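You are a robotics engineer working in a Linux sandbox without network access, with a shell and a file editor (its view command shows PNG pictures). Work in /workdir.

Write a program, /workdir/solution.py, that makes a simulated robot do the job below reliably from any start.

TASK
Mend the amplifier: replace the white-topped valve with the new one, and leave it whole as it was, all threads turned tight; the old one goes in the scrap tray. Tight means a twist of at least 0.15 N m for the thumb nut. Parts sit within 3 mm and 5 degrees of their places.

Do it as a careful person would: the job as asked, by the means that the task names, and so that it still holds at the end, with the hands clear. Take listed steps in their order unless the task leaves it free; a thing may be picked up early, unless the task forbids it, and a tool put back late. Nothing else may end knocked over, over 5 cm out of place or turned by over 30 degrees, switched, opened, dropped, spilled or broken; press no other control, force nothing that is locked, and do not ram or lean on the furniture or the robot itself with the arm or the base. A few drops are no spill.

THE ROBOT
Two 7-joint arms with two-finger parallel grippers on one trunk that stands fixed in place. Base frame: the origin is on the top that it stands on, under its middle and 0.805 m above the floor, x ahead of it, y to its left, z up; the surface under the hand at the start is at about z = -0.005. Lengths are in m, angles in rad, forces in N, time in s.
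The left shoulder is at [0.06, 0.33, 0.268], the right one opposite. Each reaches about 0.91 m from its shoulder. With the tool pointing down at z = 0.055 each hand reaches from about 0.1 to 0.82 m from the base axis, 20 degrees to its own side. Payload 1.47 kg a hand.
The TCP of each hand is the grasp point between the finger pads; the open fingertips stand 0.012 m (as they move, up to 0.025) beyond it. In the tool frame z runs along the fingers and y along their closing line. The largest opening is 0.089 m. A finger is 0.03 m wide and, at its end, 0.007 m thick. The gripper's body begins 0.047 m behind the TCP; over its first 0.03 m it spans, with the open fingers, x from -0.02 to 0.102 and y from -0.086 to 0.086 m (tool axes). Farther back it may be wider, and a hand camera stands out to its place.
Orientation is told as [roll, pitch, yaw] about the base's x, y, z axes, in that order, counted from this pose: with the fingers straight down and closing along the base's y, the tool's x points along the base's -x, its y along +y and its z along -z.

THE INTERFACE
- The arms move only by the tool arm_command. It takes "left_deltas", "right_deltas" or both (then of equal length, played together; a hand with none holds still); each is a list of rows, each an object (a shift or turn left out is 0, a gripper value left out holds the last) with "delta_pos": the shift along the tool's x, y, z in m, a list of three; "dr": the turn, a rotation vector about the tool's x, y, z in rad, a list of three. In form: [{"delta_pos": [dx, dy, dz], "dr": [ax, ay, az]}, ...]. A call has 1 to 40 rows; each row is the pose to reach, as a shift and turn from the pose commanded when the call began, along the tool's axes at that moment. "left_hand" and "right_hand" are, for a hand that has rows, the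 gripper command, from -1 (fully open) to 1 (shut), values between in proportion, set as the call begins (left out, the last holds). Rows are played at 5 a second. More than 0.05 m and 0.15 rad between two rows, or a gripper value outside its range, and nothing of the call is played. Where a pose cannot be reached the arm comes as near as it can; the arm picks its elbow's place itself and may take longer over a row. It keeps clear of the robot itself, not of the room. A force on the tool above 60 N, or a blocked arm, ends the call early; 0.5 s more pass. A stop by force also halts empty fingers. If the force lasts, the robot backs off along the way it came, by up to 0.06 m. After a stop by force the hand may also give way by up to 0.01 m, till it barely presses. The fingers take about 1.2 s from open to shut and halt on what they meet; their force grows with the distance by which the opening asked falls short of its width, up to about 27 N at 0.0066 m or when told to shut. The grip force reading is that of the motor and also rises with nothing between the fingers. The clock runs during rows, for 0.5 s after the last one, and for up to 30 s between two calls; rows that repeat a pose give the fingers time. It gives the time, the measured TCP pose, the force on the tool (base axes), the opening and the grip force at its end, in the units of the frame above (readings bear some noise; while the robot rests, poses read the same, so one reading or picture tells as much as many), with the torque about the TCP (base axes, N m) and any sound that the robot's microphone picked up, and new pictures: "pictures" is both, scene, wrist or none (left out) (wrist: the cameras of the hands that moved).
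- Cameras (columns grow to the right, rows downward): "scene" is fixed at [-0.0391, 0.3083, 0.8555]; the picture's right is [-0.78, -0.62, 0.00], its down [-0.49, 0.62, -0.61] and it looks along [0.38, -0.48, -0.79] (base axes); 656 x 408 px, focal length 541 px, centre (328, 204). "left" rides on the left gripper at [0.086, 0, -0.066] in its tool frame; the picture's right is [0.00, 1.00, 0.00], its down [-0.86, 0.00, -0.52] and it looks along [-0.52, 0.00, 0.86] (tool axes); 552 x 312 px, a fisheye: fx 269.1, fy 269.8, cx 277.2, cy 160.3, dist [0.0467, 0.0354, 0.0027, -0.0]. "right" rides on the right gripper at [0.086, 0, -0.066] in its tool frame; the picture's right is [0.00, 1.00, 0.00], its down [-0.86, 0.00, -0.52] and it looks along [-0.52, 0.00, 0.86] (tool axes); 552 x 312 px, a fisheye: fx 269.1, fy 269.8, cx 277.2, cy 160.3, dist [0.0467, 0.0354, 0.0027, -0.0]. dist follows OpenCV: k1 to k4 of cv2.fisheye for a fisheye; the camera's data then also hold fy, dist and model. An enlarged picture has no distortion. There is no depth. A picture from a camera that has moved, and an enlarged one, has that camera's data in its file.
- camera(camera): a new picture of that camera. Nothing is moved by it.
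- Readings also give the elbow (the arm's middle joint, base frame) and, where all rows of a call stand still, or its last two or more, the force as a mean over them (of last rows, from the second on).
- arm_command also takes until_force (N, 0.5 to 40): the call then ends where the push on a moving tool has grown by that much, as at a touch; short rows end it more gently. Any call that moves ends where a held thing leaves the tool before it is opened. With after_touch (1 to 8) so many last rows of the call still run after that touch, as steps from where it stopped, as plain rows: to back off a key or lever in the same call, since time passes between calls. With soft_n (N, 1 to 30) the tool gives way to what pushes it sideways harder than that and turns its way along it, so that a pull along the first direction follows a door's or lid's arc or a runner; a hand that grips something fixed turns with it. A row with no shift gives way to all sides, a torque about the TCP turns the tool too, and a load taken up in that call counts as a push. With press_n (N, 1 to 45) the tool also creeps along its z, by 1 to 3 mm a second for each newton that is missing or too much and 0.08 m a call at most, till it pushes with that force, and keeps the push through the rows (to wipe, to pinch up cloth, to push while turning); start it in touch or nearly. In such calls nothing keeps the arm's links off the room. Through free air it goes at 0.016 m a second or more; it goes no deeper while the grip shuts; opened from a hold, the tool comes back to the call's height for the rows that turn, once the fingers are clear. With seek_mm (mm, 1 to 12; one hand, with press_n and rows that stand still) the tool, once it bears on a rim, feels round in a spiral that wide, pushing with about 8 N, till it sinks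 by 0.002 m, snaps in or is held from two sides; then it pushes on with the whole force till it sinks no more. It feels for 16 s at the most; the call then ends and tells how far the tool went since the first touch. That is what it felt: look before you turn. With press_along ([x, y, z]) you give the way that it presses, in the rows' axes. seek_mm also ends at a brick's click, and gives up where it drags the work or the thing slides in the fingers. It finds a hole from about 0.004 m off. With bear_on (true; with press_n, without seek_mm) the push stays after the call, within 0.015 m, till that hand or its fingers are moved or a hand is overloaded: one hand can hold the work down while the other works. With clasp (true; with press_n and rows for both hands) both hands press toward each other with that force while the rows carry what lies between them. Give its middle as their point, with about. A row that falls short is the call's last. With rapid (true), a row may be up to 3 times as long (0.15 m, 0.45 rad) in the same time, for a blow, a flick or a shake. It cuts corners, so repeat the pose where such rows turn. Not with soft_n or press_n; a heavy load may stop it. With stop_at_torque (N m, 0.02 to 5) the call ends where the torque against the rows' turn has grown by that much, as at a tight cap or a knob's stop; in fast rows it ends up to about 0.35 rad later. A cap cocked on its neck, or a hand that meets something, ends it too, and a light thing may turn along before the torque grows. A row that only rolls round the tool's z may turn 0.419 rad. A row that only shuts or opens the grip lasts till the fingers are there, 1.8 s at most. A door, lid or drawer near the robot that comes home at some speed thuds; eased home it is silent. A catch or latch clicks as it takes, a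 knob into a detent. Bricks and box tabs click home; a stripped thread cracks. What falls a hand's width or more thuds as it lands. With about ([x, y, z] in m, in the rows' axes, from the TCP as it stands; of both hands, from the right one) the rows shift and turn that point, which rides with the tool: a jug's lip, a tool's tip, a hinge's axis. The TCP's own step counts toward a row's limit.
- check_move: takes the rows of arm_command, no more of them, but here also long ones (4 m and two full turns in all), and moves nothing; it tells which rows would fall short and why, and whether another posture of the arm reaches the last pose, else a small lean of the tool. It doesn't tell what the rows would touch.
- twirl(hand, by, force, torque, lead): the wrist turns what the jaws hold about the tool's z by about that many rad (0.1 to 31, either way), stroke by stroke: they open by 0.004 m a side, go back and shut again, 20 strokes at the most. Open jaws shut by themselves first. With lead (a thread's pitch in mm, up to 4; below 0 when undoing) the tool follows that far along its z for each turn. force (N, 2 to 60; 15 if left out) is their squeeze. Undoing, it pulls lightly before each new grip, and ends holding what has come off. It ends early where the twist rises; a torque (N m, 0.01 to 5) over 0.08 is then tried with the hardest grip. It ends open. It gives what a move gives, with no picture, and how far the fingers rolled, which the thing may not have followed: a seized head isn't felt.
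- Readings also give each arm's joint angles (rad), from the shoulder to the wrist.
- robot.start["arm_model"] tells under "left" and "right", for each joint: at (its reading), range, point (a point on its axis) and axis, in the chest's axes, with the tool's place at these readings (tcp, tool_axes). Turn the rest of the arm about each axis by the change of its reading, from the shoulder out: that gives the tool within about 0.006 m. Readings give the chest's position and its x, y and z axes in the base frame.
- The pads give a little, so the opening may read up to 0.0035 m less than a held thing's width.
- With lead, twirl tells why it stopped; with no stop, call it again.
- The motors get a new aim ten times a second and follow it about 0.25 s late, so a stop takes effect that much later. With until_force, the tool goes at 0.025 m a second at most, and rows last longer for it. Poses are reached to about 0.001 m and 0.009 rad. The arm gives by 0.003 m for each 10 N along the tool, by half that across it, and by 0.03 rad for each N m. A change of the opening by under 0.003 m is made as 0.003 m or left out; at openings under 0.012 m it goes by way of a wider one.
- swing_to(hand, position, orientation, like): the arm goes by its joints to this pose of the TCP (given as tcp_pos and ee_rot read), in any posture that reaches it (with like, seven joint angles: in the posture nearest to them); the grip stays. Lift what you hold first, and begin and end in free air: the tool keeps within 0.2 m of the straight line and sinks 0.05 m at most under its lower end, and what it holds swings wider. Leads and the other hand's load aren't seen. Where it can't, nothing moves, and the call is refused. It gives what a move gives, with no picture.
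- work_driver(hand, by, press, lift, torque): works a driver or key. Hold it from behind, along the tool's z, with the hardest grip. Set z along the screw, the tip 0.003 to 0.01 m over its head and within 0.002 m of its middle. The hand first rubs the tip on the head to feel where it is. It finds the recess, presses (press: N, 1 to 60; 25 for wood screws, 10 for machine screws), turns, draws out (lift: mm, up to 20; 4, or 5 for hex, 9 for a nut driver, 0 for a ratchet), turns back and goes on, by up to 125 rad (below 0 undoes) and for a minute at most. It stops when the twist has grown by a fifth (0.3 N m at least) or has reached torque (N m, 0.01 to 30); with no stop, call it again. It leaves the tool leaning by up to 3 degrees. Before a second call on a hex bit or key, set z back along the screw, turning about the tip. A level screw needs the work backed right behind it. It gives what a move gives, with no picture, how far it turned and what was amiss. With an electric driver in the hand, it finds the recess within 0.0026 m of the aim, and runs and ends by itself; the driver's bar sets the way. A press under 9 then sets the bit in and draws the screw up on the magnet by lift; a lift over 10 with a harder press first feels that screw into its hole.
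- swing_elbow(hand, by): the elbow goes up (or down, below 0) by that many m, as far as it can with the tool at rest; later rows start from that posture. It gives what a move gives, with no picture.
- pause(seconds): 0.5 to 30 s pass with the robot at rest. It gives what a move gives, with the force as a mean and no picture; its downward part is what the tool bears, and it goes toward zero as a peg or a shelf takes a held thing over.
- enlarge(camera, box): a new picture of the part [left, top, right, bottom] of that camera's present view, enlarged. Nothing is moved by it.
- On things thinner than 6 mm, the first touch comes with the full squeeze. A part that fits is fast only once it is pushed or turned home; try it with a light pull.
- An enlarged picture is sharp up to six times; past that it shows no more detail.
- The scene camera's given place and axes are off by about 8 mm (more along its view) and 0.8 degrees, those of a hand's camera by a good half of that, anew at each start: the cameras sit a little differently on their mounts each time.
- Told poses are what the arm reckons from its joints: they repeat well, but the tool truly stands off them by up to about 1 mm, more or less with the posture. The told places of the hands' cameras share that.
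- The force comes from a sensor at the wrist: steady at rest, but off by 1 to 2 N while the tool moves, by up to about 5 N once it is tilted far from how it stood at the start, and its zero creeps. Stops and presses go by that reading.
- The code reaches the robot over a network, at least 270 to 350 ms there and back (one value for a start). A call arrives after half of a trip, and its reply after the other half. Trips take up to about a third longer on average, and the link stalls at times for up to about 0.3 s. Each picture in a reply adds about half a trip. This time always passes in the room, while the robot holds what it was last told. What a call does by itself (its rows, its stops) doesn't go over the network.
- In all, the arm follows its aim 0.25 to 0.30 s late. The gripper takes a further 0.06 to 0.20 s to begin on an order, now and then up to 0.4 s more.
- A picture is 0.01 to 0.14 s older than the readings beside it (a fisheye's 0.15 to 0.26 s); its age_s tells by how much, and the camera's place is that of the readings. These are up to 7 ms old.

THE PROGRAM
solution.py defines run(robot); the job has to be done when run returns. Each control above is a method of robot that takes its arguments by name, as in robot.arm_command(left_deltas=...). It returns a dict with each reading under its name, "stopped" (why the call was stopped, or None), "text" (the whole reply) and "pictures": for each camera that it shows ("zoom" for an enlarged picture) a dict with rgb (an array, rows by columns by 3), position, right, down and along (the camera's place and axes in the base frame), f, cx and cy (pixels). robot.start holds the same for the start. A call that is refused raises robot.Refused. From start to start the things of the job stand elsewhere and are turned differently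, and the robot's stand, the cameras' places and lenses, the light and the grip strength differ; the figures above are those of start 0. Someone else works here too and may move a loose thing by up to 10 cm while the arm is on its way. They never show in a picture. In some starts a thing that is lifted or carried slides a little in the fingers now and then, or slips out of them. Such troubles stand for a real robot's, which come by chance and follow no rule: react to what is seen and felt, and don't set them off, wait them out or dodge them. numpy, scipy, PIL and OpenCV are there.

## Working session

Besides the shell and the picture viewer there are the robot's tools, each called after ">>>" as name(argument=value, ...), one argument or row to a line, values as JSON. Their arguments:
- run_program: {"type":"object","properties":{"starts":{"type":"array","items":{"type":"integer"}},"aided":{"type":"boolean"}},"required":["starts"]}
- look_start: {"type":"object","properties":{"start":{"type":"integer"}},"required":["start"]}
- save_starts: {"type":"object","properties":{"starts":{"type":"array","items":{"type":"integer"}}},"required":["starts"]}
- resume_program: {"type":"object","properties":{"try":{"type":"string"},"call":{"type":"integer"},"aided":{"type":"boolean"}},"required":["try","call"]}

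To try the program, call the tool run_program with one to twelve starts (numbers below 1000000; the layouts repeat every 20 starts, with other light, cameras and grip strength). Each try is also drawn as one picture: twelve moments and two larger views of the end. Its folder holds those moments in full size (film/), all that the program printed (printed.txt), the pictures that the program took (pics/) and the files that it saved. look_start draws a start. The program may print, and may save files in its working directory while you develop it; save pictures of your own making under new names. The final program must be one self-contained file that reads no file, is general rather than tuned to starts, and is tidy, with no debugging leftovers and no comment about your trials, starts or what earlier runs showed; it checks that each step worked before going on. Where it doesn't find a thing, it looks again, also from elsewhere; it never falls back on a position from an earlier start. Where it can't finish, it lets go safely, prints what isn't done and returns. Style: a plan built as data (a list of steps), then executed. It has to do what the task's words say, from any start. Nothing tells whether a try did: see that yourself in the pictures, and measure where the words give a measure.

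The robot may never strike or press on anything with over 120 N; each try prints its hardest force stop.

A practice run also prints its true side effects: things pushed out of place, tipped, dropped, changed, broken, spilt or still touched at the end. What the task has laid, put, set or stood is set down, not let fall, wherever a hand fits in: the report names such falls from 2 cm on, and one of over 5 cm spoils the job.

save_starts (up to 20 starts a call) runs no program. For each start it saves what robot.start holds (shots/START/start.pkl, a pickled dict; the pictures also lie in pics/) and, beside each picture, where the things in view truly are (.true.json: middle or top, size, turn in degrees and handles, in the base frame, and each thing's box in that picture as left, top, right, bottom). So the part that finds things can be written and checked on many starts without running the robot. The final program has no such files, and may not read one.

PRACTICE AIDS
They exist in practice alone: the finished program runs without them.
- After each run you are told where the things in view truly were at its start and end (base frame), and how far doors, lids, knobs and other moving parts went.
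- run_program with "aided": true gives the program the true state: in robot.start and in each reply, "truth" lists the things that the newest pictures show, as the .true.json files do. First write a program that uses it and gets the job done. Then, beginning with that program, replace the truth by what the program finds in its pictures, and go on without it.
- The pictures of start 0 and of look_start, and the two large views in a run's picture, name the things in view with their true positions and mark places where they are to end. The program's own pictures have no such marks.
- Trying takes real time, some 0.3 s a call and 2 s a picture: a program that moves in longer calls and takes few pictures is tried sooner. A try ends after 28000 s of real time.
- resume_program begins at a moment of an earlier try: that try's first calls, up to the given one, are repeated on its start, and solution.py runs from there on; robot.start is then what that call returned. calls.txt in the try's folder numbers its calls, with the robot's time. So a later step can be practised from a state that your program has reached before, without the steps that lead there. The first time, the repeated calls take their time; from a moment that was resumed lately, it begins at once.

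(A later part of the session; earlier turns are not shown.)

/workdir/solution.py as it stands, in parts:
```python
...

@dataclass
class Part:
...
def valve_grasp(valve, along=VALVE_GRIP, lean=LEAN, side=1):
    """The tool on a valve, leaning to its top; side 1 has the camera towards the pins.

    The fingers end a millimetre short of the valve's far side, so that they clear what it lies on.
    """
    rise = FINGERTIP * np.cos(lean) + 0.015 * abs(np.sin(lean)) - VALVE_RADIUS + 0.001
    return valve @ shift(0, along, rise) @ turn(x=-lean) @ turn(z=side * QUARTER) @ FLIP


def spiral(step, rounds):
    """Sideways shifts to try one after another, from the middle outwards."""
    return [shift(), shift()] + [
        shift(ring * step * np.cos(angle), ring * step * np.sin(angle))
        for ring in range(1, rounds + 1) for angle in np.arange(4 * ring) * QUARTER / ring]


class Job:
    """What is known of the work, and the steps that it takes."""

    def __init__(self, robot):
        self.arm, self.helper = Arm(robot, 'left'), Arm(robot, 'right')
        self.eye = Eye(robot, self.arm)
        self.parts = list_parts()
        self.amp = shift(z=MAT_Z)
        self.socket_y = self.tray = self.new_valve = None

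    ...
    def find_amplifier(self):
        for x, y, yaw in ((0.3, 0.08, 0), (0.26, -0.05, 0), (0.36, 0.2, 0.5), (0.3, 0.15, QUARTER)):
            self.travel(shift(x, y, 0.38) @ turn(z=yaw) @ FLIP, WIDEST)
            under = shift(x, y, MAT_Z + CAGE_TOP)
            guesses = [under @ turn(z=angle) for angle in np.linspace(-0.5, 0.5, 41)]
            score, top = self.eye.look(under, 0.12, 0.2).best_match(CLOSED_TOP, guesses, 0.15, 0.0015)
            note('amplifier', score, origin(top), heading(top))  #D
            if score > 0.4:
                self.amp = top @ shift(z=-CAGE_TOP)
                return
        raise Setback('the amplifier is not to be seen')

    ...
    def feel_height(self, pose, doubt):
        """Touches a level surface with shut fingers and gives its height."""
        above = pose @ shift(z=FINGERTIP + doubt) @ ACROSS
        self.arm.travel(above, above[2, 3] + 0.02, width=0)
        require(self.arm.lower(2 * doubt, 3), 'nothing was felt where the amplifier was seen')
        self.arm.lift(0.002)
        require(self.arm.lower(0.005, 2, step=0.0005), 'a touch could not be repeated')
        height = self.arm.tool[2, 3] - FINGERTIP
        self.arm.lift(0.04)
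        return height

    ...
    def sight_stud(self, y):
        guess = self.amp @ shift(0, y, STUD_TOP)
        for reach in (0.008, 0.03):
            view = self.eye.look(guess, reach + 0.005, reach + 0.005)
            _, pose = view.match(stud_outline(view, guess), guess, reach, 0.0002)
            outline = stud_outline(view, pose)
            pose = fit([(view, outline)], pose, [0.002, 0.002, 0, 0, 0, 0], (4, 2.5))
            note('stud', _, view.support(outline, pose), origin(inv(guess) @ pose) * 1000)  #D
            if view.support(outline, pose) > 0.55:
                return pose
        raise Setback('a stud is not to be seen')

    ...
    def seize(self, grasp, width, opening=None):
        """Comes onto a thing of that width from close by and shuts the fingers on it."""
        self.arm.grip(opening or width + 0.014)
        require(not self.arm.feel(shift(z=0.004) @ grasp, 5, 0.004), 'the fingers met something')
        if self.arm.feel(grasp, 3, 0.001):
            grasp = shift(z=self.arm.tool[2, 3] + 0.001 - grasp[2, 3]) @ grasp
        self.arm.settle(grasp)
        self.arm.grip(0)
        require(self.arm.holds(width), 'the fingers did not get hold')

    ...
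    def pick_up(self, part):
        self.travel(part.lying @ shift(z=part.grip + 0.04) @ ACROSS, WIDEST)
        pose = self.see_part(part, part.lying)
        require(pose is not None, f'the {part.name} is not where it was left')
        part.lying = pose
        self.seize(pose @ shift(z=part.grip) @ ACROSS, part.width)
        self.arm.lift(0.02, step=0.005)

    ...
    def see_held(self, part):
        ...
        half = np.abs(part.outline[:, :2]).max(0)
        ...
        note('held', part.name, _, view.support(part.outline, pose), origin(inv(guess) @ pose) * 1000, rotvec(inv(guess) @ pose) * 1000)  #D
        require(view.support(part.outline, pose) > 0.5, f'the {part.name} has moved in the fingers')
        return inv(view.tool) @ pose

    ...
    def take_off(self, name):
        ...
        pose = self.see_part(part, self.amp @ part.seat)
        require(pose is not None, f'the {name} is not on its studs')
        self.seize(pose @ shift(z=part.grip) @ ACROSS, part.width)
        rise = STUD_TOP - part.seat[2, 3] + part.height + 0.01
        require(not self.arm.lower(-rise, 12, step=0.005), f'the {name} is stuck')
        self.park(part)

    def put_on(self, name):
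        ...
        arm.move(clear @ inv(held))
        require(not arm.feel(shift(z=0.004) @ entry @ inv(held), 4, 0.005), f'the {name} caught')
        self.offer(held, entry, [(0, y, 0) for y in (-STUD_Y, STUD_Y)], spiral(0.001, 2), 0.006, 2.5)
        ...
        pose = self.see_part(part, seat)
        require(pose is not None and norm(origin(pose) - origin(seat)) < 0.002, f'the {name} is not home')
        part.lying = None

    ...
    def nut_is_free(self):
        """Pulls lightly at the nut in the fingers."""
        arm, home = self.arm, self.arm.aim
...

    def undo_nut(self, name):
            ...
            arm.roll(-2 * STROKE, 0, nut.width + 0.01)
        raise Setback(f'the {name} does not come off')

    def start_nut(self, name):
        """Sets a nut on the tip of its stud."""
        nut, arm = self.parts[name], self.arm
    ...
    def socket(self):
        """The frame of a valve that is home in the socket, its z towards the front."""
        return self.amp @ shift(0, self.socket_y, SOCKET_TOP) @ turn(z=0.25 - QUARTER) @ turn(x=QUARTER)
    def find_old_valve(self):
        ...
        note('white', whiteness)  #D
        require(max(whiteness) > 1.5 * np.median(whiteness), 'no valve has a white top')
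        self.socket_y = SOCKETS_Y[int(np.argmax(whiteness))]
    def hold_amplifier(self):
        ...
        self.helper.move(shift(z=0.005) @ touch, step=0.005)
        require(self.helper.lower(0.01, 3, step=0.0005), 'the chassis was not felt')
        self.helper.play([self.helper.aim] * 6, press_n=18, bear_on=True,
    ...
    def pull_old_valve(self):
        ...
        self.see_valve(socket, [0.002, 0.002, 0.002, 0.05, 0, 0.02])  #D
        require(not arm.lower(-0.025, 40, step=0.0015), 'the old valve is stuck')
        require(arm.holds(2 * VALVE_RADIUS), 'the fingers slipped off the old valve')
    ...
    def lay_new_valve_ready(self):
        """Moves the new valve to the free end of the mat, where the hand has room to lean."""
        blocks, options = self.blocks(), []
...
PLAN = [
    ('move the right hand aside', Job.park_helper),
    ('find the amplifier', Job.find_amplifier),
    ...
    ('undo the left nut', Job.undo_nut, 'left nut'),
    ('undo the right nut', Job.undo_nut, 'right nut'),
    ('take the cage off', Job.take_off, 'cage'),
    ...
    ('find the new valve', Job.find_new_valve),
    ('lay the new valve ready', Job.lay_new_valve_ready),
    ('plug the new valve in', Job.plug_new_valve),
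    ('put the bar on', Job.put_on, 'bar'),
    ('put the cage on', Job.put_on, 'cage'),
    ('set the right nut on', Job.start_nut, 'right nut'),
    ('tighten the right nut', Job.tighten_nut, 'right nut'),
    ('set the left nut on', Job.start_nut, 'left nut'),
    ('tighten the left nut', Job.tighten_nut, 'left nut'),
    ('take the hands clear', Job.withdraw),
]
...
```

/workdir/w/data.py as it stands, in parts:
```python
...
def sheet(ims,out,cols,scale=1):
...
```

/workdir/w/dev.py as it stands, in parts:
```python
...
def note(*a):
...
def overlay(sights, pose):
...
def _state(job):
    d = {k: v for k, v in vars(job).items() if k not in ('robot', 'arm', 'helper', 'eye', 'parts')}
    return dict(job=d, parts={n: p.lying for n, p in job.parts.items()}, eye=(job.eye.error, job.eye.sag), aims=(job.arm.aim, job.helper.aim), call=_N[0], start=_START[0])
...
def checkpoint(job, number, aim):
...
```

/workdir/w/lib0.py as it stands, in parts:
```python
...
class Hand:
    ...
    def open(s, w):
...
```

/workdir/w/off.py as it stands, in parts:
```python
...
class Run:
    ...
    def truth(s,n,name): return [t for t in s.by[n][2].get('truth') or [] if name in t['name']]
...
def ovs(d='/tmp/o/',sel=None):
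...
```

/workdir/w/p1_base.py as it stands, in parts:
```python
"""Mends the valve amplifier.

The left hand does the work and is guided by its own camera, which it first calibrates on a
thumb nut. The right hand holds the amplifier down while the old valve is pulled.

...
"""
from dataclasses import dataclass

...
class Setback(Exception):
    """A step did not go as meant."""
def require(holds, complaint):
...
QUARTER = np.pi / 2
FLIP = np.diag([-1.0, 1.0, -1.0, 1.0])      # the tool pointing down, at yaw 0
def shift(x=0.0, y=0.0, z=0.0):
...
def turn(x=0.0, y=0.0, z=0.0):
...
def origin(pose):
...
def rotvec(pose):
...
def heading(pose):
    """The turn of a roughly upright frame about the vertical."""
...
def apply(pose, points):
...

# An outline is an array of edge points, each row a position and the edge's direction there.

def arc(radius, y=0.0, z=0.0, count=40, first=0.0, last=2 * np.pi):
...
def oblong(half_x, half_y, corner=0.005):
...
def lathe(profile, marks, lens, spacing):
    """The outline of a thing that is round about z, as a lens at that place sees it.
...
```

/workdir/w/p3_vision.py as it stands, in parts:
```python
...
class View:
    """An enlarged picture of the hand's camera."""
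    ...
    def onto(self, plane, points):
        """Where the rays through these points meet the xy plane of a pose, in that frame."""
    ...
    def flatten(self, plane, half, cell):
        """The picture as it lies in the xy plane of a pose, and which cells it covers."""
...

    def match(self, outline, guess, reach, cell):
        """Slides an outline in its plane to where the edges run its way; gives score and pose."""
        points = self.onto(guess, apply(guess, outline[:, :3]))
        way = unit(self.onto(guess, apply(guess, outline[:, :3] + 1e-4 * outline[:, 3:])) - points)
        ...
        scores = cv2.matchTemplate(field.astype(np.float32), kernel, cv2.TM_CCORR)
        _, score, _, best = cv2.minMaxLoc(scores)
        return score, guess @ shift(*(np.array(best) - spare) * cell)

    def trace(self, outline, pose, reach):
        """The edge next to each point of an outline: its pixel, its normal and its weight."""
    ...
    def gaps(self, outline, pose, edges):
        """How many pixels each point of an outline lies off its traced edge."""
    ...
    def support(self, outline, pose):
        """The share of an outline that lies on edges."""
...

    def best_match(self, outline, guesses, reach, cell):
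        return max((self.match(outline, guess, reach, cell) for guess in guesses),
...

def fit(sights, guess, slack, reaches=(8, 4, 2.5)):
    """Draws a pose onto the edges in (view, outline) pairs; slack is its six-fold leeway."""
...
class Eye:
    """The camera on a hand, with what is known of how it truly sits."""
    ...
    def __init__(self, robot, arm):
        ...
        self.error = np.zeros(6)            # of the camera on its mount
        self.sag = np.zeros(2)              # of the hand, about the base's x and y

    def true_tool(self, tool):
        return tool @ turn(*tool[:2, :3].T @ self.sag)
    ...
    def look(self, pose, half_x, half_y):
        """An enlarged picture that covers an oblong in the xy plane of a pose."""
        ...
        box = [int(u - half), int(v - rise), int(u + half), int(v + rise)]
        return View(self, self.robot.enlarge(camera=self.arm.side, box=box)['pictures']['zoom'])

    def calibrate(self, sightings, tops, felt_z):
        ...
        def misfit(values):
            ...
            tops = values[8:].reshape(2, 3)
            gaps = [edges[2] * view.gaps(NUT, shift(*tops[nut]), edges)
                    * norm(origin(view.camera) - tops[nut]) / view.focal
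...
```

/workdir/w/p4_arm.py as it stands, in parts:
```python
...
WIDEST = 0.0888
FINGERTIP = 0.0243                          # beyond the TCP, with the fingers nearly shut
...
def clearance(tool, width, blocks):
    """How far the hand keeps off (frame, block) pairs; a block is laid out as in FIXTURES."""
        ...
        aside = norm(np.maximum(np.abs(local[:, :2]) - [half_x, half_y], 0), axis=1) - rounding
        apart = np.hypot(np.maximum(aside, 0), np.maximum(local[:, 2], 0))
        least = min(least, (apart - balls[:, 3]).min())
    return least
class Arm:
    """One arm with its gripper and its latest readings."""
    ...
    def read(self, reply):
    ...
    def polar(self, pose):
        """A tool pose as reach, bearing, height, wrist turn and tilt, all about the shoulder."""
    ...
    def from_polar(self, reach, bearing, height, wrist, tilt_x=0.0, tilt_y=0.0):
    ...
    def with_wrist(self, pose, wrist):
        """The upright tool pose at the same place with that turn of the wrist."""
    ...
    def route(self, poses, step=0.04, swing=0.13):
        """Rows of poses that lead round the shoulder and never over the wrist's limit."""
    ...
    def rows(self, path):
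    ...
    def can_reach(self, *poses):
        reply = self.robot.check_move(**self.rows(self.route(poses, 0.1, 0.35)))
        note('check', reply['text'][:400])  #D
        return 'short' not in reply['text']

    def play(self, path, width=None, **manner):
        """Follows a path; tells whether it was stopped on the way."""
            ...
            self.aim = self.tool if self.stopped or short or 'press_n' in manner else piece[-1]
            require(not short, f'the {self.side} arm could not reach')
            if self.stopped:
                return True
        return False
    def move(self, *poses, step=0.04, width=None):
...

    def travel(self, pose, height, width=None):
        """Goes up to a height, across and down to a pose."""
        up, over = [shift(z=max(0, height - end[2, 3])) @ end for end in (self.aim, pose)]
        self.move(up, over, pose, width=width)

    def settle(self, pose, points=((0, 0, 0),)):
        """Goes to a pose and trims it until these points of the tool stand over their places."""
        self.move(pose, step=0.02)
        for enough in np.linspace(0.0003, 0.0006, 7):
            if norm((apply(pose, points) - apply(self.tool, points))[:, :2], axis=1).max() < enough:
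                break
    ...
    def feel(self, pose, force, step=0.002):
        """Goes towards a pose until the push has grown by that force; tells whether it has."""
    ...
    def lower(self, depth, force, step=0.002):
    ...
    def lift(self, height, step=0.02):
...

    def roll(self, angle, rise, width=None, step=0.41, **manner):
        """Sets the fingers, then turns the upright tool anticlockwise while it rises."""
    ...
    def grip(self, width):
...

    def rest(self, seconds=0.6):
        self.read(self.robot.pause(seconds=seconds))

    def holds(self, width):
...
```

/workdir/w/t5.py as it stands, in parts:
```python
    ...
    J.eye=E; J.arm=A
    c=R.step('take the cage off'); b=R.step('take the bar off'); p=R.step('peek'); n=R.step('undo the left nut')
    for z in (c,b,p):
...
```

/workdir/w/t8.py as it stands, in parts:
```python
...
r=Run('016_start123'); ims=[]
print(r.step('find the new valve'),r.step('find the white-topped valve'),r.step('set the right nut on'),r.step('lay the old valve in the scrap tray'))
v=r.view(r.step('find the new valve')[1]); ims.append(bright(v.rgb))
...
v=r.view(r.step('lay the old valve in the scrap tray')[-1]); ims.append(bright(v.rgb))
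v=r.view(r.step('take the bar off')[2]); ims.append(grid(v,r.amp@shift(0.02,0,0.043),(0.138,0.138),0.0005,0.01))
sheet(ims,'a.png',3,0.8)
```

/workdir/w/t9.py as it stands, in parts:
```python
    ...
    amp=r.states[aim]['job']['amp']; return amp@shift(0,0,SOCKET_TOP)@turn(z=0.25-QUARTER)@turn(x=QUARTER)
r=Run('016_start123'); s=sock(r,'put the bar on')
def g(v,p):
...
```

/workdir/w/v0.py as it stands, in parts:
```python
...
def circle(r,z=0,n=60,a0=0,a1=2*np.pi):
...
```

View /workdir/w/a.png

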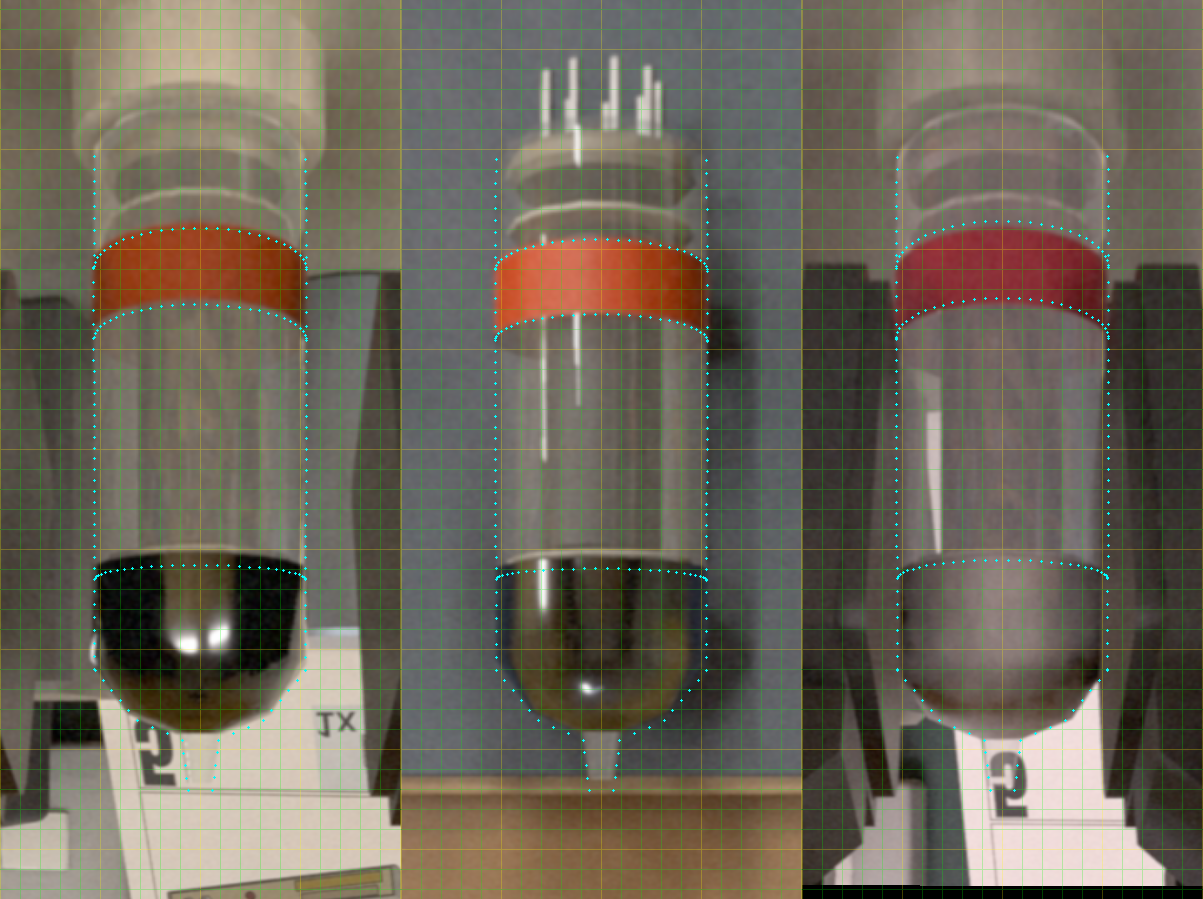

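```bash
cd /workdir/w && mkdir -p old && cp p?_*.py old/ && cat > p2_parts.py <<'E'
# ----------------------------------------------------------------------- the parts' measures

STUD_Y = 0.082                              # the studs stand this far to either side
SOCKETS_Y = (-0.044, 0.0, 0.044)
CHASSIS_TOP, SOCKET_TOP, BAR_TOP, CAGE_TOP, STUD_TOP, NUT_TOP = (
    0.043, 0.051, 0.119, 0.134, 0.145, 0.147)
CHASSIS_MIDDLE = shift(0.03, 0, CHASSIS_TOP)
LEVELS = (0, CHASSIS_TOP, 0.095, CAGE_TOP)  # of what a loose thing may come to lie on
MAT_Z = 0.004                               # until it has been found by touch
TRAY_FLOOR, TRAY_RIM = 0.004, 0.025
PITCH = 0.001

# A valve's frame is in its middle, with y towards its top.
VALVE_RADIUS, PIN_LENGTH, FOOT, BAND, DOME = 0.0105, 0.007, -0.03, (-0.018, -0.011), 0.012
VALVE_PROFILE = [(-0.029, 0.0104), (BAND[0], 0.0105), (BAND[1], 0.0105), (DOME, 0.0104),
                 (0.021, 0.0103), (0.026, 0.0068), (0.0285, 0.0018), (0.033, 0.0012)]
STUD_PROFILE = [(-0.008, 0.003), (-0.001, 0.003), (0.0, 0.002), (1e-6, 0.0)]

# What the hand has to keep off, as (x, y, half x, half y, top, rounding) in the amplifier's frame:
# chassis, transformers, studs and valves, and the wooden stand on the mat.
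FIXTURES = [(0.028, 0, 0.072, 0.125, CHASSIS_TOP, 0), (0.066, 0, 0.026, 0.103, 0.105, 0),
            (0, 0, 0, STUD_Y, STUD_TOP, 0.005), (0, 0, 0, 0.044, 0.115, VALVE_RADIUS),
            (-0.035, -0.195, 0, 0, 0.02, 0.02)]
TRAY_WALLS = ([(x, 0, 0.002, 0.048, 0, 0) for x in (-0.053, 0.053)]
              + [(0, y, 0.053, 0.002, 0, 0) for y in (-0.048, 0.048)])


def stud_edges(lens):
    return lathe(STUD_PROFILE, [0.0], lens, 0.0003)


def valve_edges(lens):
    lying = turn(x=-QUARTER)
    outline = lathe(VALVE_PROFILE, [*BAND, DOME], apply(inv(lying), lens), 0.001)
    return np.c_[apply(lying, outline[:, :3]), apply(lying, outline[:, 3:])]


def plate_edges(half_x, half_y, hole):
    return np.vstack([oblong(half_x, half_y), arc(hole, STUD_Y), arc(hole, -STUD_Y)])


@dataclass
class Shape:
    """What a thing looks like, and how it is looked for."""
    edges: object                           # its outline, or what gives that for a lens' place
    half: tuple                             # of its extent in x and y
    twist: float                            # how far it turns either way until it looks the same
    enough: float                           # the share of its outline that has to be seen
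    cell: float = 0.0005                    # the grain at which it is matched

    def outline(self, view, pose):
        return self.edges(origin(inv(pose) @ view.camera)) if callable(self.edges) else self.edges


NUT = Shape(np.vstack([arc(0.012, count=60), arc(0.0032)]), (0.012, 0.012), 0, 0.68, 0.0003)
STUD = Shape(stud_edges, (0.005, 0.005), 0, 0.55, 0.0002)
CAGE = Shape(plate_edges(0.027, 0.097, 0.0039), (0.027, 0.097), QUARTER, 0.55)
BAR = Shape(plate_edges(0.011, 0.09, 0.0035), (0.011, 0.09), QUARTER, 0.55)
VALVE = Shape(valve_edges, (VALVE_RADIUS, 0.036), np.pi, 0.45)
TRAY = Shape(oblong(0.055, 0.05, 0.012), (0.055, 0.05), QUARTER, 0.45)
CHASSIS = Shape(oblong(0.07, 0.125), (0.07, 0.125), 0.5, 0.3)


@dataclass(eq=False)
class Part:
    """A loose thing. Its frame is in the middle of its top, unless it is a valve."""
    name: str
    shape: Shape
    height: float                           # of its frame over what it lies on
    grip: float = 0.0                       # of the TCP over its top
    seat: np.ndarray = None                 # where it belongs, in the amplifier's frame
    parking: np.ndarray = None              # where it waits, likewise
    lying: np.ndarray = None                # where it was last known to be, while it is off
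    lost: bool = False

    @property
    def width(self):
        return 2 * self.shape.half[0]

    @property
    def blocks(self):
        top = VALVE_RADIUS if self.shape is VALVE else 0
        return TRAY_WALLS if self.shape is TRAY else [(0, 0, *self.shape.half, top, 0)]


def list_parts():
    crosswise, free_end = turn(z=QUARTER), shift(0, 0.325, VALVE_RADIUS)
    return {part.name: part for part in (
        Part('left nut', NUT, 0.013, 0.015, shift(0, STUD_Y, NUT_TOP), shift(0.09, 0.285, 0.013)),
        Part('right nut', NUT, 0.013, 0.015, shift(0, -STUD_Y, NUT_TOP), shift(0.09, 0.24, 0.013)),
        Part('cage', CAGE, 0.091, -0.003, shift(z=CAGE_TOP), shift(0, 0.18, 0.091) @ crosswise),
        Part('bar', BAR, 0.008, 0.018, shift(z=BAR_TOP), shift(0, 0.18, 0.099) @ crosswise),
        Part('old valve', VALVE, VALVE_RADIUS, parking=free_end),
        Part('new valve', VALVE, VALVE_RADIUS, parking=free_end),
        Part('scrap tray', TRAY, TRAY_RIM))}


E
python3 - <<'E'
def sub(f,a,b):
    s=open(f).read(); assert s.count(a)==1,(f,a,s.count(a)); open(f,'w').write(s.replace(a,b))
def between(f,a,b,new):
    s=open(f).read(); i=s.index(a); j=s.index(b,i); open(f,'w').write(s[:i]+new+s[j:])
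f='p1_base.py'
sub(f,'''# An outline is an array''','''def spread(extent, step):
    """Values from -extent over 0 to extent, at most a step apart."""
    return np.linspace(-extent, extent, 2 * int(np.ceil(extent / step)) + 1)


def level(pose, z):
    """The upright pose with the same place and heading, at that height."""
    return shift(*origin(pose)[:2], z) @ turn(z=heading(pose))


# An outline is an array''')
f='p3_vision.py'
sub(f,'''    def match(self, outline, guess, reach, cell):
        """Slides an outline in its plane to where the edges run its way; gives score and pose."""
''','''    def colour(self, pose, half):
        """The prevailing colour in a square round a pose."""
        return np.median(self.flatten(pose, (8, 8), half / 8)[0], axis=(0, 1))

    def slide(self, outline, guess, reach, cell, taken):
        """Slides an outline in its plane to where the edges run its way; gives score and pose."""
''')
sub(f,'''        _, score, _, best = cv2.minMaxLoc(scores)
        return score, guess @ shift(*(np.array(best) - spare) * cell)
''','''        for place in taken:
            spot = self.onto(guess, origin(place))[:2] / cell + spare
            cv2.circle(scores, spot.astype(int).tolist(), int(0.015 / cell), 0, -1)
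        _, score, _, best = cv2.minMaxLoc(scores)
        return score, guess @ shift(*(np.array(best) - spare) * cell)

    def match(self, shape, guess, reach, twist=0.0, depth=0.0, tilt=0.0, taken=()):
        """The best score and pose of a shape, so far shifted, turned, raised and tipped at most.

        It is not looked for at places that are taken.
        """
        cell = shape.cell * (1 + 15 * reach)
        share = 2 * cell / max(shape.half)
        lens = origin(inv(guess) @ self.camera)
        guesses = [guess @ shift(*lens * rise / lens[2]) @ turn(z=angle) @ turn(x=tip)
                   for rise in spread(depth, share * lens[2])
                   for angle in spread(min(twist, shape.twist), share)
                   for tip in spread(tilt, share * lens[2] / max(shape.half))]
        return max((self.slide(shape.outline(self, each), each, reach, cell, taken)
                    for each in guesses), key=lambda hit: hit[0])
''')
between(f,'    def best_match(','def fit(','\n')
s=open(f).read().replace('< 1.5))\n\n\ndef fit','< 1.5))\n\n\ndef fit'); open(f,'w').write(s)
sub(f,'''        self.sag = np.zeros(2)              # of the hand, about the base's x and y
''','''        self.sag = np.zeros(2)              # of the hand, about the base's x and y
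        self.view = None                    # the latest
''')
sub(f,'''        return View(self, self.robot.enlarge(camera=self.arm.side, box=box)['pictures']['zoom'])
''','''        self.view = View(self, self.robot.enlarge(camera=self.arm.side, box=box)['pictures']['zoom'])
        return self.view

    def see(self, shape, guess, reach, twist=0.0, depth=0.0, tilt=0.0):
        """The exact pose of a shape that is close to a guess, or None if it is not there."""
        view = self.look(guess, *np.add(shape.half, reach))
        pose = view.match(shape, guess, reach, twist, depth, tilt)[1]
        slack = [reach, reach, depth, tilt, tilt / 10, min(twist, shape.twist)]
        outline = shape.outline(view, pose)
        pose = fit([(view, outline)], pose, slack, (4, 2.5) if shape is STUD else (8, 4, 2.5))
        note('see', shape.half, view.support(outline, pose), (origin(inv(guess) @ pose) * 1000).round(2), (rotvec(inv(guess) @ pose) * 1000).round(), origin(pose))  #D
        return pose if view.support(outline, pose) > shape.enough else None
''')
sub(f,"view.gaps(NUT, shift","view.gaps(NUT.edges, shift")
f='p4_arm.py'
sub(f,'''        reply = self.robot.check_move(**self.rows(self.route(poses, 0.1, 0.35)))
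        note('check', reply['text'][:400])  #D
        return 'short' not in reply['text']
''','''        reply = self.robot.check_move(**self.rows(self.route(poses, 0.1, 0.35)))
        note('check', reply['text'][:200])  #D
        return 'every row is in reach' in reply['text']
''')
sub(f,'''            require(not short, f'the {self.side} arm could not reach')
''','''            require(not short, f'the {self.side} arm could not reach')
            require('left the tool' not in (self.stopped or ''), 'what was held slipped out')
''')
between(f,'    def travel(','    def settle(','''    def travel(self, pose, height, width=None):
        """Goes up to a height, across and down to a pose, and feels its way once it is low."""
        up, over, low = [shift(z=max(0, z - end[2, 3])) @ end
                         for end, z in ((self.aim, height), (pose, height), (pose, height - 0.055))]
        self.move(up, over, low, width=width)
        if low[2, 3] > pose[2, 3]:
            require(not self.feel(pose, 6, 0.005), 'something stood in the way')
            self.rest()

''')
sub(f,'''    def roll(self,''','''    def press(self, force, **manner):
        """Pushes straight down with that force."""
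        self.play([self.aim] * 8, press_n=force, press_along=(-self.aim[2, :3]).tolist(), **manner)

    def roll(self,''')
sub(f,"def rest(self, seconds=0.6):\n        self.read(self.robot.pause(seconds=seconds))","def rest(self):\n        self.read(self.robot.pause(seconds=0.5))")
E
cat > p5_job.py <<'E'
# ----------------------------------------------------------------------------------- the job

CLEAR = 0.175                               # over the mat, for all that passes over the amplifier
LOOKOUT = 0.27                              # over the mat, for the TCP while it searches
NEAREST, FARTHEST = 0.265, 0.62             # from the shoulder, for the upright hand at ease
ACROSS = turn(z=QUARTER) @ FLIP             # fingers across a part's length, camera over its hole
PLAY = 0.014                                # how much wider than a part the fingers open
STROKE = 2.25                               # the wrist turns a nut between -STROKE and STROKE
LEAD = PITCH * STROKE / np.pi               # how far a nut goes in one stroke
TIGHT = 0.24                                # N m, with a margin over the 0.15 asked
LEAN = np.radians(62)                       # of the hand that takes a lying valve to plug it in


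def valve_grasp(valve, along=0.016, lean=LEAN, side=1):
    """The tool on a valve, leaning to its top; side 1 has the camera towards the pins.

    The fingers end flush with the valve's far side, where they meet what it lies on.
    """
    rise = FINGERTIP * np.cos(lean) + 0.015 * abs(np.sin(lean)) - VALVE_RADIUS
    return valve @ shift(0, along, rise) @ turn(x=-lean) @ turn(z=side * QUARTER) @ FLIP


def spiral(step, rounds):
    """Sideways shifts to try one after another, from the middle outwards."""
    return [shift(), shift()] + [
        shift(ring * step * np.cos(angle), ring * step * np.sin(angle))
        for ring in range(1, rounds + 1) for angle in np.arange(4 * ring) * QUARTER / ring]


def apart(one, other):
    return norm(origin(one)[:2] - origin(other)[:2])


class Job:
    """What is known of the work, and the steps that it takes."""

    def __init__(self, robot):
        self.arm, self.helper = Arm(robot, 'left'), Arm(robot, 'right')
        self.eye = Eye(robot, self.arm)
        self.parts = list_parts()
        self.amp = shift(0.3, 0.08, MAT_Z)
        self.socket_y = None
        self.load = None                    # the part that the left hand carries
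        self.held = None                    # its pose in the tool's frame

    # ---- getting about

    def travel(self, pose, width=None):
        """Goes to a pose, high enough for the fingers and their load to clear the amplifier."""
        hanging = 0.055 if self.load and self.load.shape is VALVE else FINGERTIP
        if self.load and self.load.shape is CAGE:
            hanging = self.load.height
        near = apart(pose, self.arm.aim) < 0.01 and pose[2, 3] > self.amp[2, 3] + CLEAR
        self.arm.travel(pose, self.amp[2, 3] + (0 if near else CLEAR + hanging), width)

    def park_helper(self):
        self.helper.lift(0.03, step=0.005)
        self.helper.aim = self.helper.tool
        self.helper.travel(shift(0.25, -0.56, 0.4) @ turn(z=-1.2) @ FLIP, 0.3)

    def withdraw(self):
        self.travel(shift(0.3, 0.25, 0.36) @ ACROSS, WIDEST)

    def room(self, tool, width, but):
        """How far the hand keeps off all that stands on the mat but one part."""
        blocks = [(self.amp, block) for block in FIXTURES]
        for part in self.parts.values():
            if part is not but and part.lying is not None:
                blocks += [(part.lying, block) for block in part.blocks]
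            elif part is not but and part.seat is not None:
                blocks += [(self.amp @ part.seat, block) for block in part.blocks]
        return clearance(tool, width, blocks)

    def choose(self, options):
        """The best of (merit, tool pose, detail) options that the arm can come down to."""
        options = [option for option in options if abs(self.arm.polar(option[1])[3]) < 2.4]
        options.sort(key=lambda option: -option[0])
        for merit, tool, detail in options[:20] + options[20::8]:
            if self.arm.can_reach(shift(z=0.2) @ tool, tool):
                note('chose', merit, self.arm.polar(tool))  #D
                return tool, detail
        raise Setback('the place is out of reach')

    # ---- the amplifier

    def find_amplifier(self):
        for x, y in ((0, 0), (-0.04, -0.13), (0.06, 0.12), (0.08, -0.05)):
            guess = shift(x, y) @ self.amp
            self.travel(level(shift(*origin(guess)), 0.38) @ FLIP, WIDEST)
            view = self.eye.look(guess @ CHASSIS_MIDDLE, 0.17, 0.27)
            score, top = view.match(CHASSIS, guess @ CHASSIS_MIDDLE, 0.15, np.pi)
            note('amplifier', score, origin(top), heading(top)); overlay([(view, CHASSIS.edges)], top)  #D
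            if score > CHASSIS.enough:
                self.amp = top @ inv(CHASSIS_MIDDLE)
                return
        raise Setback('the amplifier is not to be seen')

    def sight_nut(self, guess, reach, depth):
        pose = self.eye.see(NUT, guess, reach, depth=depth)
        require(pose is not None, 'a nut is not on its stud')
        return pose

    def feel_height(self, pose, doubt):
        """Touches a level surface with shut fingers and gives its height."""
        above = pose @ shift(z=FINGERTIP + doubt) @ ACROSS
        self.arm.travel(above, above[2, 3] + 0.02, width=0)
        require(self.arm.lower(2 * doubt, 3), 'nothing was felt where the amplifier was seen')
        self.arm.lift(0.002)
        require(self.arm.lower(0.005, 2, step=0.0005), 'a touch could not be repeated')
        height = self.arm.tool[2, 3] - FINGERTIP
        self.arm.lift(0.04)
        return height

    def calibrate(self):
        """Finds the amplifier, looks at its nuts from all sides and touches it."""
        self.find_amplifier()
        tops = [self.amp @ shift(0, y, NUT_TOP) for y in (STUD_Y, -STUD_Y)]
        sightings = []

        def sight(*nuts):
            for nut in nuts:
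                pose, view = self.sight_nut(tops[nut], 0.025, 0.025), self.eye.view
                sightings.append((nut, view, view.trace(NUT.edges, pose, 3)))
                tops[nut] = tops[nut] @ shift(*view.onto(tops[nut], origin(pose)) / 2)

        self.travel(self.amp @ shift(z=LOOKOUT) @ ACROSS, WIDEST)
        sight(0, 1)
        for wrist in np.linspace(-STROKE, STROKE, 4):
            self.arm.move(self.arm.with_wrist(shift(z=0.05) @ tops[0] @ FLIP, wrist))
            sight(0)
        self.arm.move(self.amp @ shift(z=NUT_TOP + 0.05) @ ACROSS)
        sight(0, 1)
        self.place_amplifier(*self.eye.calibrate(sightings, tops, tops[0][2, 3]), self.amp[2, 3])
        cage_z = self.feel_height(self.amp @ shift(z=CAGE_TOP), 0.02)
        nut_z = self.feel_height(level(self.amp @ shift(y=STUD_Y), cage_z + 0.016), 0.008)
        self.place_amplifier(*self.eye.calibrate(sightings, tops, nut_z), cage_z - CAGE_TOP)

    def place_amplifier(self, left, right, mat_z):
        span = (left - right)[:2]
        note('amp', (left + right) / 2, np.arctan2(-span[0], span[1]), mat_z, 'span', norm(span))  #D
        require(abs(norm(span) - 2 * STUD_Y) < 0.003, 'the studs are seen at the wrong distance')
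        self.amp = shift(*right[:2], mat_z) @ turn(z=np.arctan2(-span[0], span[1])) @ shift(y=STUD_Y)

    def survey(self):
        """Measures the amplifier's place anew from its studs, or from the nuts on them."""
        for _ in range(2):
            self.travel(self.amp @ shift(z=STUD_TOP + 0.055) @ ACROSS, WIDEST)
            tops = [self.sight_stud(self.parts[name]) for name in ('left nut', 'right nut')]
            if all(top is not None for top in tops):
                return self.place_amplifier(*map(origin, tops), self.amp[2, 3])
            self.find_amplifier()
        raise Setback('the studs are not to be seen')

    def sight_stud(self, nut):
        """The top of a nut's stud, or of the nut if that is on it."""
        for reach in (0.008, 0.03):
            if nut.lying is None:
                top = self.eye.see(NUT, self.amp @ nut.seat, reach, depth=0.006)
            else:
                top = self.eye.see(STUD, self.amp @ level(nut.seat, STUD_TOP), reach)
            if top is not None:
                return top
        return None

    # ---- loose things

    def looks_like(self, part, pose):
        """Whether what has been seen with a part's outline has its colour, too."""
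        view = self.eye.view
        if part.shape is TRAY:
            red, green, blue = view.colour(pose, 0.04)
            return red > 1.5 * max(green, blue)
        if part.shape is VALVE:
            red, green, blue = view.colour(pose @ shift(0, np.mean(BAND), VALVE_RADIUS), 0.003)
            white = view.colour(pose @ shift(0, DOME + 0.007, 0.008), 0.006).min() > 0.75 * red
            note('colours', (red, green, blue), view.colour(pose @ shift(0, DOME + 0.007, 0.008), 0.006))  #D
            return red > 1.3 * max(green, blue) and white == (part.name == 'old valve')
        return True

    def search(self, part):
        """Looks for a loose thing from above: where it last was, then all over the mat."""
        spots = [self.amp @ shift(x, y) for x, y in (
            (-0.04, -0.2), (-0.1, -0.04), (-0.02, -0.34), (0.08, -0.12), (0.02, 0.22), (0.04, 0.38))]
        if part.lying is not None:
            spots = [offset @ part.lying for offset in spiral(0.08, 1)[1:]] + spots
        taken = [other.lying if other.lying is not None else self.amp @ other.seat
                 for other in self.parts.values() if other is not part and other.shape is part.shape
                 and not other.lost and (other.lying is not None or other.seat is not None)]
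        for spot in spots:
            reach, bearing = self.arm.polar(spot @ FLIP)[:2]
            over = self.arm.from_polar(np.clip(reach - 0.03, NEAREST, FARTHEST), bearing + 0.04 / reach,
                                       self.amp[2, 3] + LOOKOUT, -0.9)
            self.travel(over, None if self.load else WIDEST)
            view = self.eye.look(level(spot, self.amp[2, 3] + part.height), 0.16, 0.16)
            for floor in LEVELS:
                guess = level(spot, self.amp[2, 3] + floor + part.height)
                score, guess = view.match(part.shape, guess, 0.15, np.pi, taken=taken)
                note('search', part.name, floor, score, origin(guess))  #D
                pose = self.eye.see(part.shape, guess, 0.008, 0.06, 0.02) if score > 0.3 else None
                if pose is not None and self.looks_like(part, pose):
                    part.lying, part.lost = pose, False
                    return
        raise Setback(f'the {part.name} is not to be seen')

    def confirm(self, part):
        """A close look at whether a thing still lies where it was."""
        pose = self.eye.see(part.shape, part.lying, 0.012, 0.15, 0.003)
        part.lost = pose is None
        if not part.lost:
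            part.lying = pose
        return not part.lost

    def seize(self, part, pose, grasp, opening=None, sink=0.0):
        """Comes down on a part and shuts the fingers. With sink, they feel for what it lies on."""
        self.arm.grip(opening or part.width + PLAY)
        require(not self.arm.feel(shift(z=0.005) @ grasp, 5, 0.004), 'the fingers met something')
        if not self.arm.feel(shift(z=-sink) @ grasp, 3, 0.001):
            self.arm.settle(grasp)
        self.arm.grip(0)
        require(self.arm.holds(part.width), f'the fingers did not get hold of the {part.name}')
        self.held = inv(grasp) @ pose

    def carry(self, part):
        """Notes that a part has come free and is in the hand."""
        require(self.arm.holds(part.width), f'the fingers slipped off the {part.name}')
        self.load, part.lying = part, self.arm.tool @ self.held

    def take(self, part, grasp, opening):
        """Picks a thing up from where it lies, after a last look from close by."""
        hold = inv(part.lying) @ grasp
        self.travel(shift(z=0.045) @ grasp, opening + 0.02)
        require(self.confirm(part), f'the {part.name} is not where it was')
        grasp = part.lying @ hold
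        self.arm.move(shift(z=0.035) @ grasp)
        self.seize(part, part.lying, grasp, opening, 0.006 if part.shape is VALVE else 0)
        self.carry(part)
        self.arm.lift(0.025, step=0.005)

    def pick_up(self, part):
        """Picks a thing up the way that leaves the hand most room."""
        if part.lost or part.lying is None:
            self.search(part)
        if part.shape is VALVE:
            ways = [(0.1 * abs(along) + 0.004 * abs(lean), valve_grasp(part.lying, along, lean, side))
                    for along in spread(0.02, 0.004) for side in (-1, 1) for lean in spread(0.5, 0.25)]
        else:
            ways = [(0.001 * abs(angle), part.lying @ turn(z=angle) @ shift(z=part.grip) @ ACROSS)
                    for angle in (spread(np.pi, 0.3) if part.shape is NUT else (0, np.pi))]
        self.take(part, *self.choose(
            (min(self.room(grasp, opening, part), 0.005) + 0.2 * opening - cost
             - 0.0002 * abs(self.arm.polar(grasp)[3]), grasp, opening)
            for cost, grasp in ways for opening in (part.width + PLAY, part.width + PLAY / 2)))

    def set_down(self, pose):
        """Lowers the load from just over a pose until it bears, and lets go."""
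        part = self.load
        require(self.arm.lower(self.arm.aim[2, 3] - (pose @ inv(self.held))[2, 3] + 0.015, 3),
                f'the {part.name} met nothing to lie on')
        require(self.arm.holds(part.width), f'the {part.name} slipped out')
        self.arm.grip(part.width + PLAY)
        self.load, part.lying = None, pose
        self.arm.lift(0.04)

    def park(self):
        pose = self.amp @ self.load.parking
        while self.arm.polar(pose @ FLIP)[0] < NEAREST:
            pose = shift(*0.005 * self.amp[:3, 0]) @ pose
        self.travel(shift(z=0.03) @ pose @ inv(self.held))
        self.set_down(pose)

    def see_held(self):
        """Measures how the load sits in the fingers."""
        part = self.load
        pose = self.eye.see(part.shape, self.arm.tool @ self.held, 0.01, 0.005, 0.006, 0.1)
        require(pose is not None, f'the {part.name} has moved in the fingers')
        if part.shape in (CAGE, BAR):
            views = [self.eye.view] + [self.eye.look(pose @ shift(y=y), 0.012, 0.012)
                                       for y in (-STUD_Y, STUD_Y)]
            pose = fit([(view, part.shape.edges) for view in views], pose,
                       [0.005, 0.005, 0.003, 0.05, 0.005, 0.02])
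        note('held', part.name, (origin(inv(self.eye.view.tool @ self.held) @ pose) * 1000).round(2), (rotvec(inv(self.eye.view.tool @ self.held) @ pose) * 1000).round())  #D
        self.held = inv(self.eye.view.tool) @ pose

    def offer(self, entry, holes, depth):
        """Lowers the load's holes onto their studs from its entry pose, feeling round if it catches."""
        for attempt, offset in enumerate(spiral(0.001, 2)):
            if attempt % 5 == 1:
                self.see_held()
            goal = offset @ entry @ inv(self.held)
            self.arm.settle(shift(z=0.003) @ goal, apply(self.held, holes))
            self.arm.lower(0.004 + depth, 3, step=0.001)
            note('offer', origin(offset) * 1000, 'sunk', (goal[2, 3] - self.arm.tool[2, 3]) * 1000)  #D
            if goal[2, 3] - self.arm.tool[2, 3] > 0.6 * depth:
                return
            self.arm.move(shift(z=0.003) @ goal)
        raise Setback(f'the {self.load.name} does not go on')

    def recover(self):
        """Frees the hands after a setback: a load is put down, or noted as lost."""
        arm, part = self.arm, self.load
        arm.rest()
        if part and not arm.holds(part.width):
            self.load, part.lying, part.lost = None, arm.tool @ self.held, True
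        if not self.load:
            arm.grip(min(arm.width + 0.01, WIDEST))
        rise = self.amp[2, 3] + CLEAR + FINGERTIP - arm.aim[2, 3]
        require(rise < 0 or not arm.lower(-rise, 25, step=0.005), 'the hand is caught')
        if self.helper.tool[2, 3] < 0.35:
            self.park_helper()
        if self.load:
            self.park()

    # ---- cage and bar

    def take_off(self, name):
        part = self.parts[name]
        if part.lying is None:
            self.survey()
            pose = self.eye.see(part.shape, self.amp @ part.seat, 0.006, 0.03, 0.002)
            require(pose is not None, f'the {name} is not on its studs')
            self.seize(part, pose, pose @ shift(z=part.grip) @ ACROSS)
            rise = STUD_TOP - part.seat[2, 3] + part.height + 0.01
            require(not self.arm.lower(-rise, 12, step=0.005), f'the {name} is stuck')
            self.carry(part)
        elif part.lost:
            self.pick_up(part)
        if self.load:
            self.park()

    def put_on(self, name):
        part, arm = self.parts[name], self.arm
        self.survey()
        seat = self.amp @ part.seat
        if part.lost and self.is_home(part):
            return
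        self.pick_up(part)
        clear = self.amp @ shift(z=CLEAR + part.height)
        self.travel(clear @ inv(self.held))
        self.see_held()
        arm.move(clear @ inv(self.held))
        entry = self.amp @ shift(z=STUD_TOP + (part.height if part.shape is BAR else 0.002))
        require(not arm.feel(shift(z=0.004) @ entry @ inv(self.held), 4, 0.005), f'the {name} caught')
        self.offer(entry, [(0, y, 0) for y in (-STUD_Y, STUD_Y)], 0.006)
        self.set_down(seat)
        self.survey()
        require(self.is_home(part), f'the {name} is not home')

    def is_home(self, part):
        seat = self.amp @ part.seat
        pose = self.eye.see(part.shape, seat, 0.006, 0.03, 0.003)
        part.lost = pose is None or norm(origin(pose) - origin(seat)) > 0.002
        if not part.lost:
            part.lying = None
        return not part.lost

    # ---- thumb nuts

    def sight_nut_on_stud(self, nut, wrist):
        seat = self.amp @ nut.seat
        self.travel(self.arm.with_wrist(shift(z=0.053) @ seat @ FLIP, wrist), 0.05)
        return self.sight_nut(shift(z=0.004) @ seat, 0.006, 0.006)

    def grip_nut(self, nut, wrist):
        """Takes hold of a nut that is on its stud; tells how high it stands over its seat."""
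        self.survey()
        top = self.sight_nut_on_stud(nut, wrist)
        top = self.arm.with_wrist(top @ FLIP, wrist) @ inv(ACROSS)
        self.seize(nut, top, top @ shift(z=nut.grip) @ ACROSS)
        return top[2, 3] - self.amp[2, 3] - NUT_TOP

    def nut_is_free(self):
        """Pulls lightly at the nut in the fingers."""
        arm, home = self.arm, self.arm.aim
        height = arm.tool[2, 3]
        arm.play([shift(z=0.0025) @ home] * 2)
        note('pull', (arm.tool[2, 3] - height) * 1000, arm.force)  #D
        if arm.tool[2, 3] - height > 0.0015 and not arm.lower(-0.018, 5, step=0.003):
            return True
        arm.move(home)
        return False

    def undo_nut(self, name):
        nut, arm = self.parts[name], self.arm
        if nut.lying is None:
            self.grip_nut(nut, -STROKE)
            for _ in range(12):
                arm.roll(2 * STROKE, LEAD, 0)
                if self.nut_is_free():
                    self.carry(nut)
                    break
                arm.roll(-2 * STROKE, 0, nut.width + 0.01)
            require(self.load, f'the {name} does not come off')
        elif nut.lost:
            self.pick_up(nut)
        if self.load:
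            self.park()

    def start_nut(self, name):
        """Sets a nut on the tip of its stud."""
        nut, arm = self.parts[name], self.arm
        self.survey()
        self.pick_up(nut)
        entry = self.amp @ level(nut.seat, STUD_TOP + nut.height)
        self.travel(shift(z=0.03) @ entry @ inv(self.held))
        stud = self.sight_stud(nut)
        require(stud is not None, 'a stud is not to be seen')
        self.see_held()
        self.offer(stud @ shift(z=nut.height), [(0, 0, -nut.height)], 0.005)
        self.set_down(shift(z=-0.005) @ entry)
        nut.lost = self.eye.see(NUT, nut.lying, 0.004, depth=0.003) is None
        require(not nut.lost, f'the {name} did not stay on its stud')
        nut.lying = None

    def tighten_nut(self, name):
        nut, arm = self.parts[name], self.arm
        left = self.grip_nut(nut, STROKE)
        while True:
            arm.play([arm.aim] * 4 + [shift(z=-0.001) @ arm.aim], 0)
            if arm.roll(-2 * STROKE, -LEAD, step=0.41 if left > 0.002 else 0.15, stop_at_torque=0.1):
                break
            left -= LEAD
            require(left > -0.002, f'the {name} does not take the thread')
            arm.roll(2 * STROKE, 0.001, nut.width + 0.01)
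        if arm.polar(arm.aim)[3] < -0.9:
            arm.roll(np.pi, 0, nut.width + 0.01)
            arm.grip(0)
        twists = [0, 0]
        while min(twists[-2:]) < TIGHT and len(twists) < 28:
            arm.roll(-0.06, 0)
            twists.append(arm.torque[2])
        note('twists', np.array(twists))  #D
        require(min(twists[-2:]) >= TIGHT, f'the {name} does not come tight')
        arm.grip(nut.width + PLAY)
        top = self.sight_nut_on_stud(nut, arm.polar(arm.aim)[3])
        require(top[2, 3] - self.amp[2, 3] < NUT_TOP + 0.002, f'the {name} is tight short of its seat')

    # ---- valves

    def socket(self):
        """The frame of a valve that is home in the socket, its z towards the front."""
        place = self.amp @ shift(0, self.socket_y, SOCKET_TOP - FOOT)
        return place @ turn(z=0.25 - QUARTER) @ turn(x=QUARTER)

    def find_old_valve(self):
        self.survey()
        view = self.eye.look(self.amp @ shift(z=0.1), 0.02, 0.06)
        whiteness = [view.colour(self.amp @ shift(0, y, 0.1), 0.006).min() for y in SOCKETS_Y]
        note('white', np.array(whiteness))  #D
        require(max(whiteness) > 1.5 * np.median(whiteness), 'no valve has a white top')
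        self.socket_y = SOCKETS_Y[int(np.argmax(whiteness))]

    def hold_amplifier(self):
        """Presses on the chassis in front of the right stud, the right hand leaning out of the way."""
        tip = self.amp @ shift(-0.026, -0.108, CHASSIS_TOP)
        touch = tip @ turn(x=0.35) @ turn(z=QUARTER) @ FLIP @ shift(-0.013, 0, -FINGERTIP)
        self.helper.travel(touch @ shift(z=-0.12), self.amp[2, 3] + LOOKOUT, width=0)
        self.helper.aim = self.helper.tool
        require(not self.helper.feel(shift(z=0.006) @ touch, 6, 0.005), 'the right hand met something')
        require(self.helper.lower(0.012, 3, step=0.0005), 'the chassis was not felt')
        self.helper.press(18, bear_on=True)

    def pull(self, valve):
        self.survey()
        grasp = valve_grasp(self.socket())
        self.travel(shift(z=0.055) @ grasp, valve.width + 0.01)
        self.hold_amplifier()
        self.seize(valve, self.socket(), grasp, valve.width + 0.01)
        require(not self.arm.lower(-0.025, 40, step=0.0015), 'the old valve is stuck')
        self.carry(valve)
        self.arm.lift(0.11)
        self.park_helper()

    def lay_in_tray(self, tray):
        """Lays the valve that is held in the tray, pins first, with the hand towards the robot."""
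        posts = [(shift(), (-0.03, 0, 0, 0, 1, 0.07)),
                 (shift(*self.helper.shoulder[:2]), (0, 0, 0, 0, 1, 0.11))]
        opening = self.load.width + PLAY
        for _ in range(3):
            self.search(tray)
            options = []
            for droop in np.radians([2, 12, 22, 32, 42]):
                for bearing in np.radians(np.arange(120, 281, 10)):
                    rise = TRAY_FLOOR - TRAY_RIM + VALVE_RADIUS + 0.036 * np.sin(droop)
                    valve = (shift(*origin(tray.lying)) @ turn(z=bearing - QUARTER) @ shift(z=rise)
                             @ turn(x=droop))
                    tool = valve @ inv(self.held)
                    strain = max(0, np.arccos(-tool[2, 2]) - 0.9)
                    if min(self.room(tool, opening, self.load), clearance(tool, opening, posts)) > 0.002:
                        options.append((-droop - 2 * strain - 0.1 * abs(bearing - 3.4), tool, valve))
            tool, valve = self.choose(options)
            self.travel(shift(z=0.06) @ tool)
            if self.confirm(tray):
                return self.set_down(valve)
        raise Setback('the scrap tray does not stay where it is seen')

    def is_scrapped(self, valve, tray):
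        self.search(valve)
        return tray.lying is not None and apart(valve.lying, tray.lying) < 0.045

    def scrap_old_valve(self):
        valve, tray = self.parts['old valve'], self.parts['scrap tray']
        if valve.lying is None:
            self.pull(valve)
        elif self.is_scrapped(valve, tray):
            return
        else:
            self.pick_up(valve)
        self.lay_in_tray(tray)
        require(self.is_scrapped(valve, tray), 'the old valve is not in the tray')

    def lay_new_valve_ready(self):
        """Moves the new valve to the free end of the mat, where the hand has room to lean."""
        self.pick_up(self.parts['new valve'])
        self.park()

    def plug_new_valve(self):
        valve, arm = self.parts['new valve'], self.arm
        if valve.lost:
            self.lay_new_valve_ready()
        self.survey()
        socket = self.socket()
        over = shift(z=PIN_LENGTH + 0.004) @ socket
        self.take(valve, valve_grasp(valve.lying), valve.width + PLAY)
        self.travel(shift(z=0.012) @ over @ inv(self.held))
        self.see_held()
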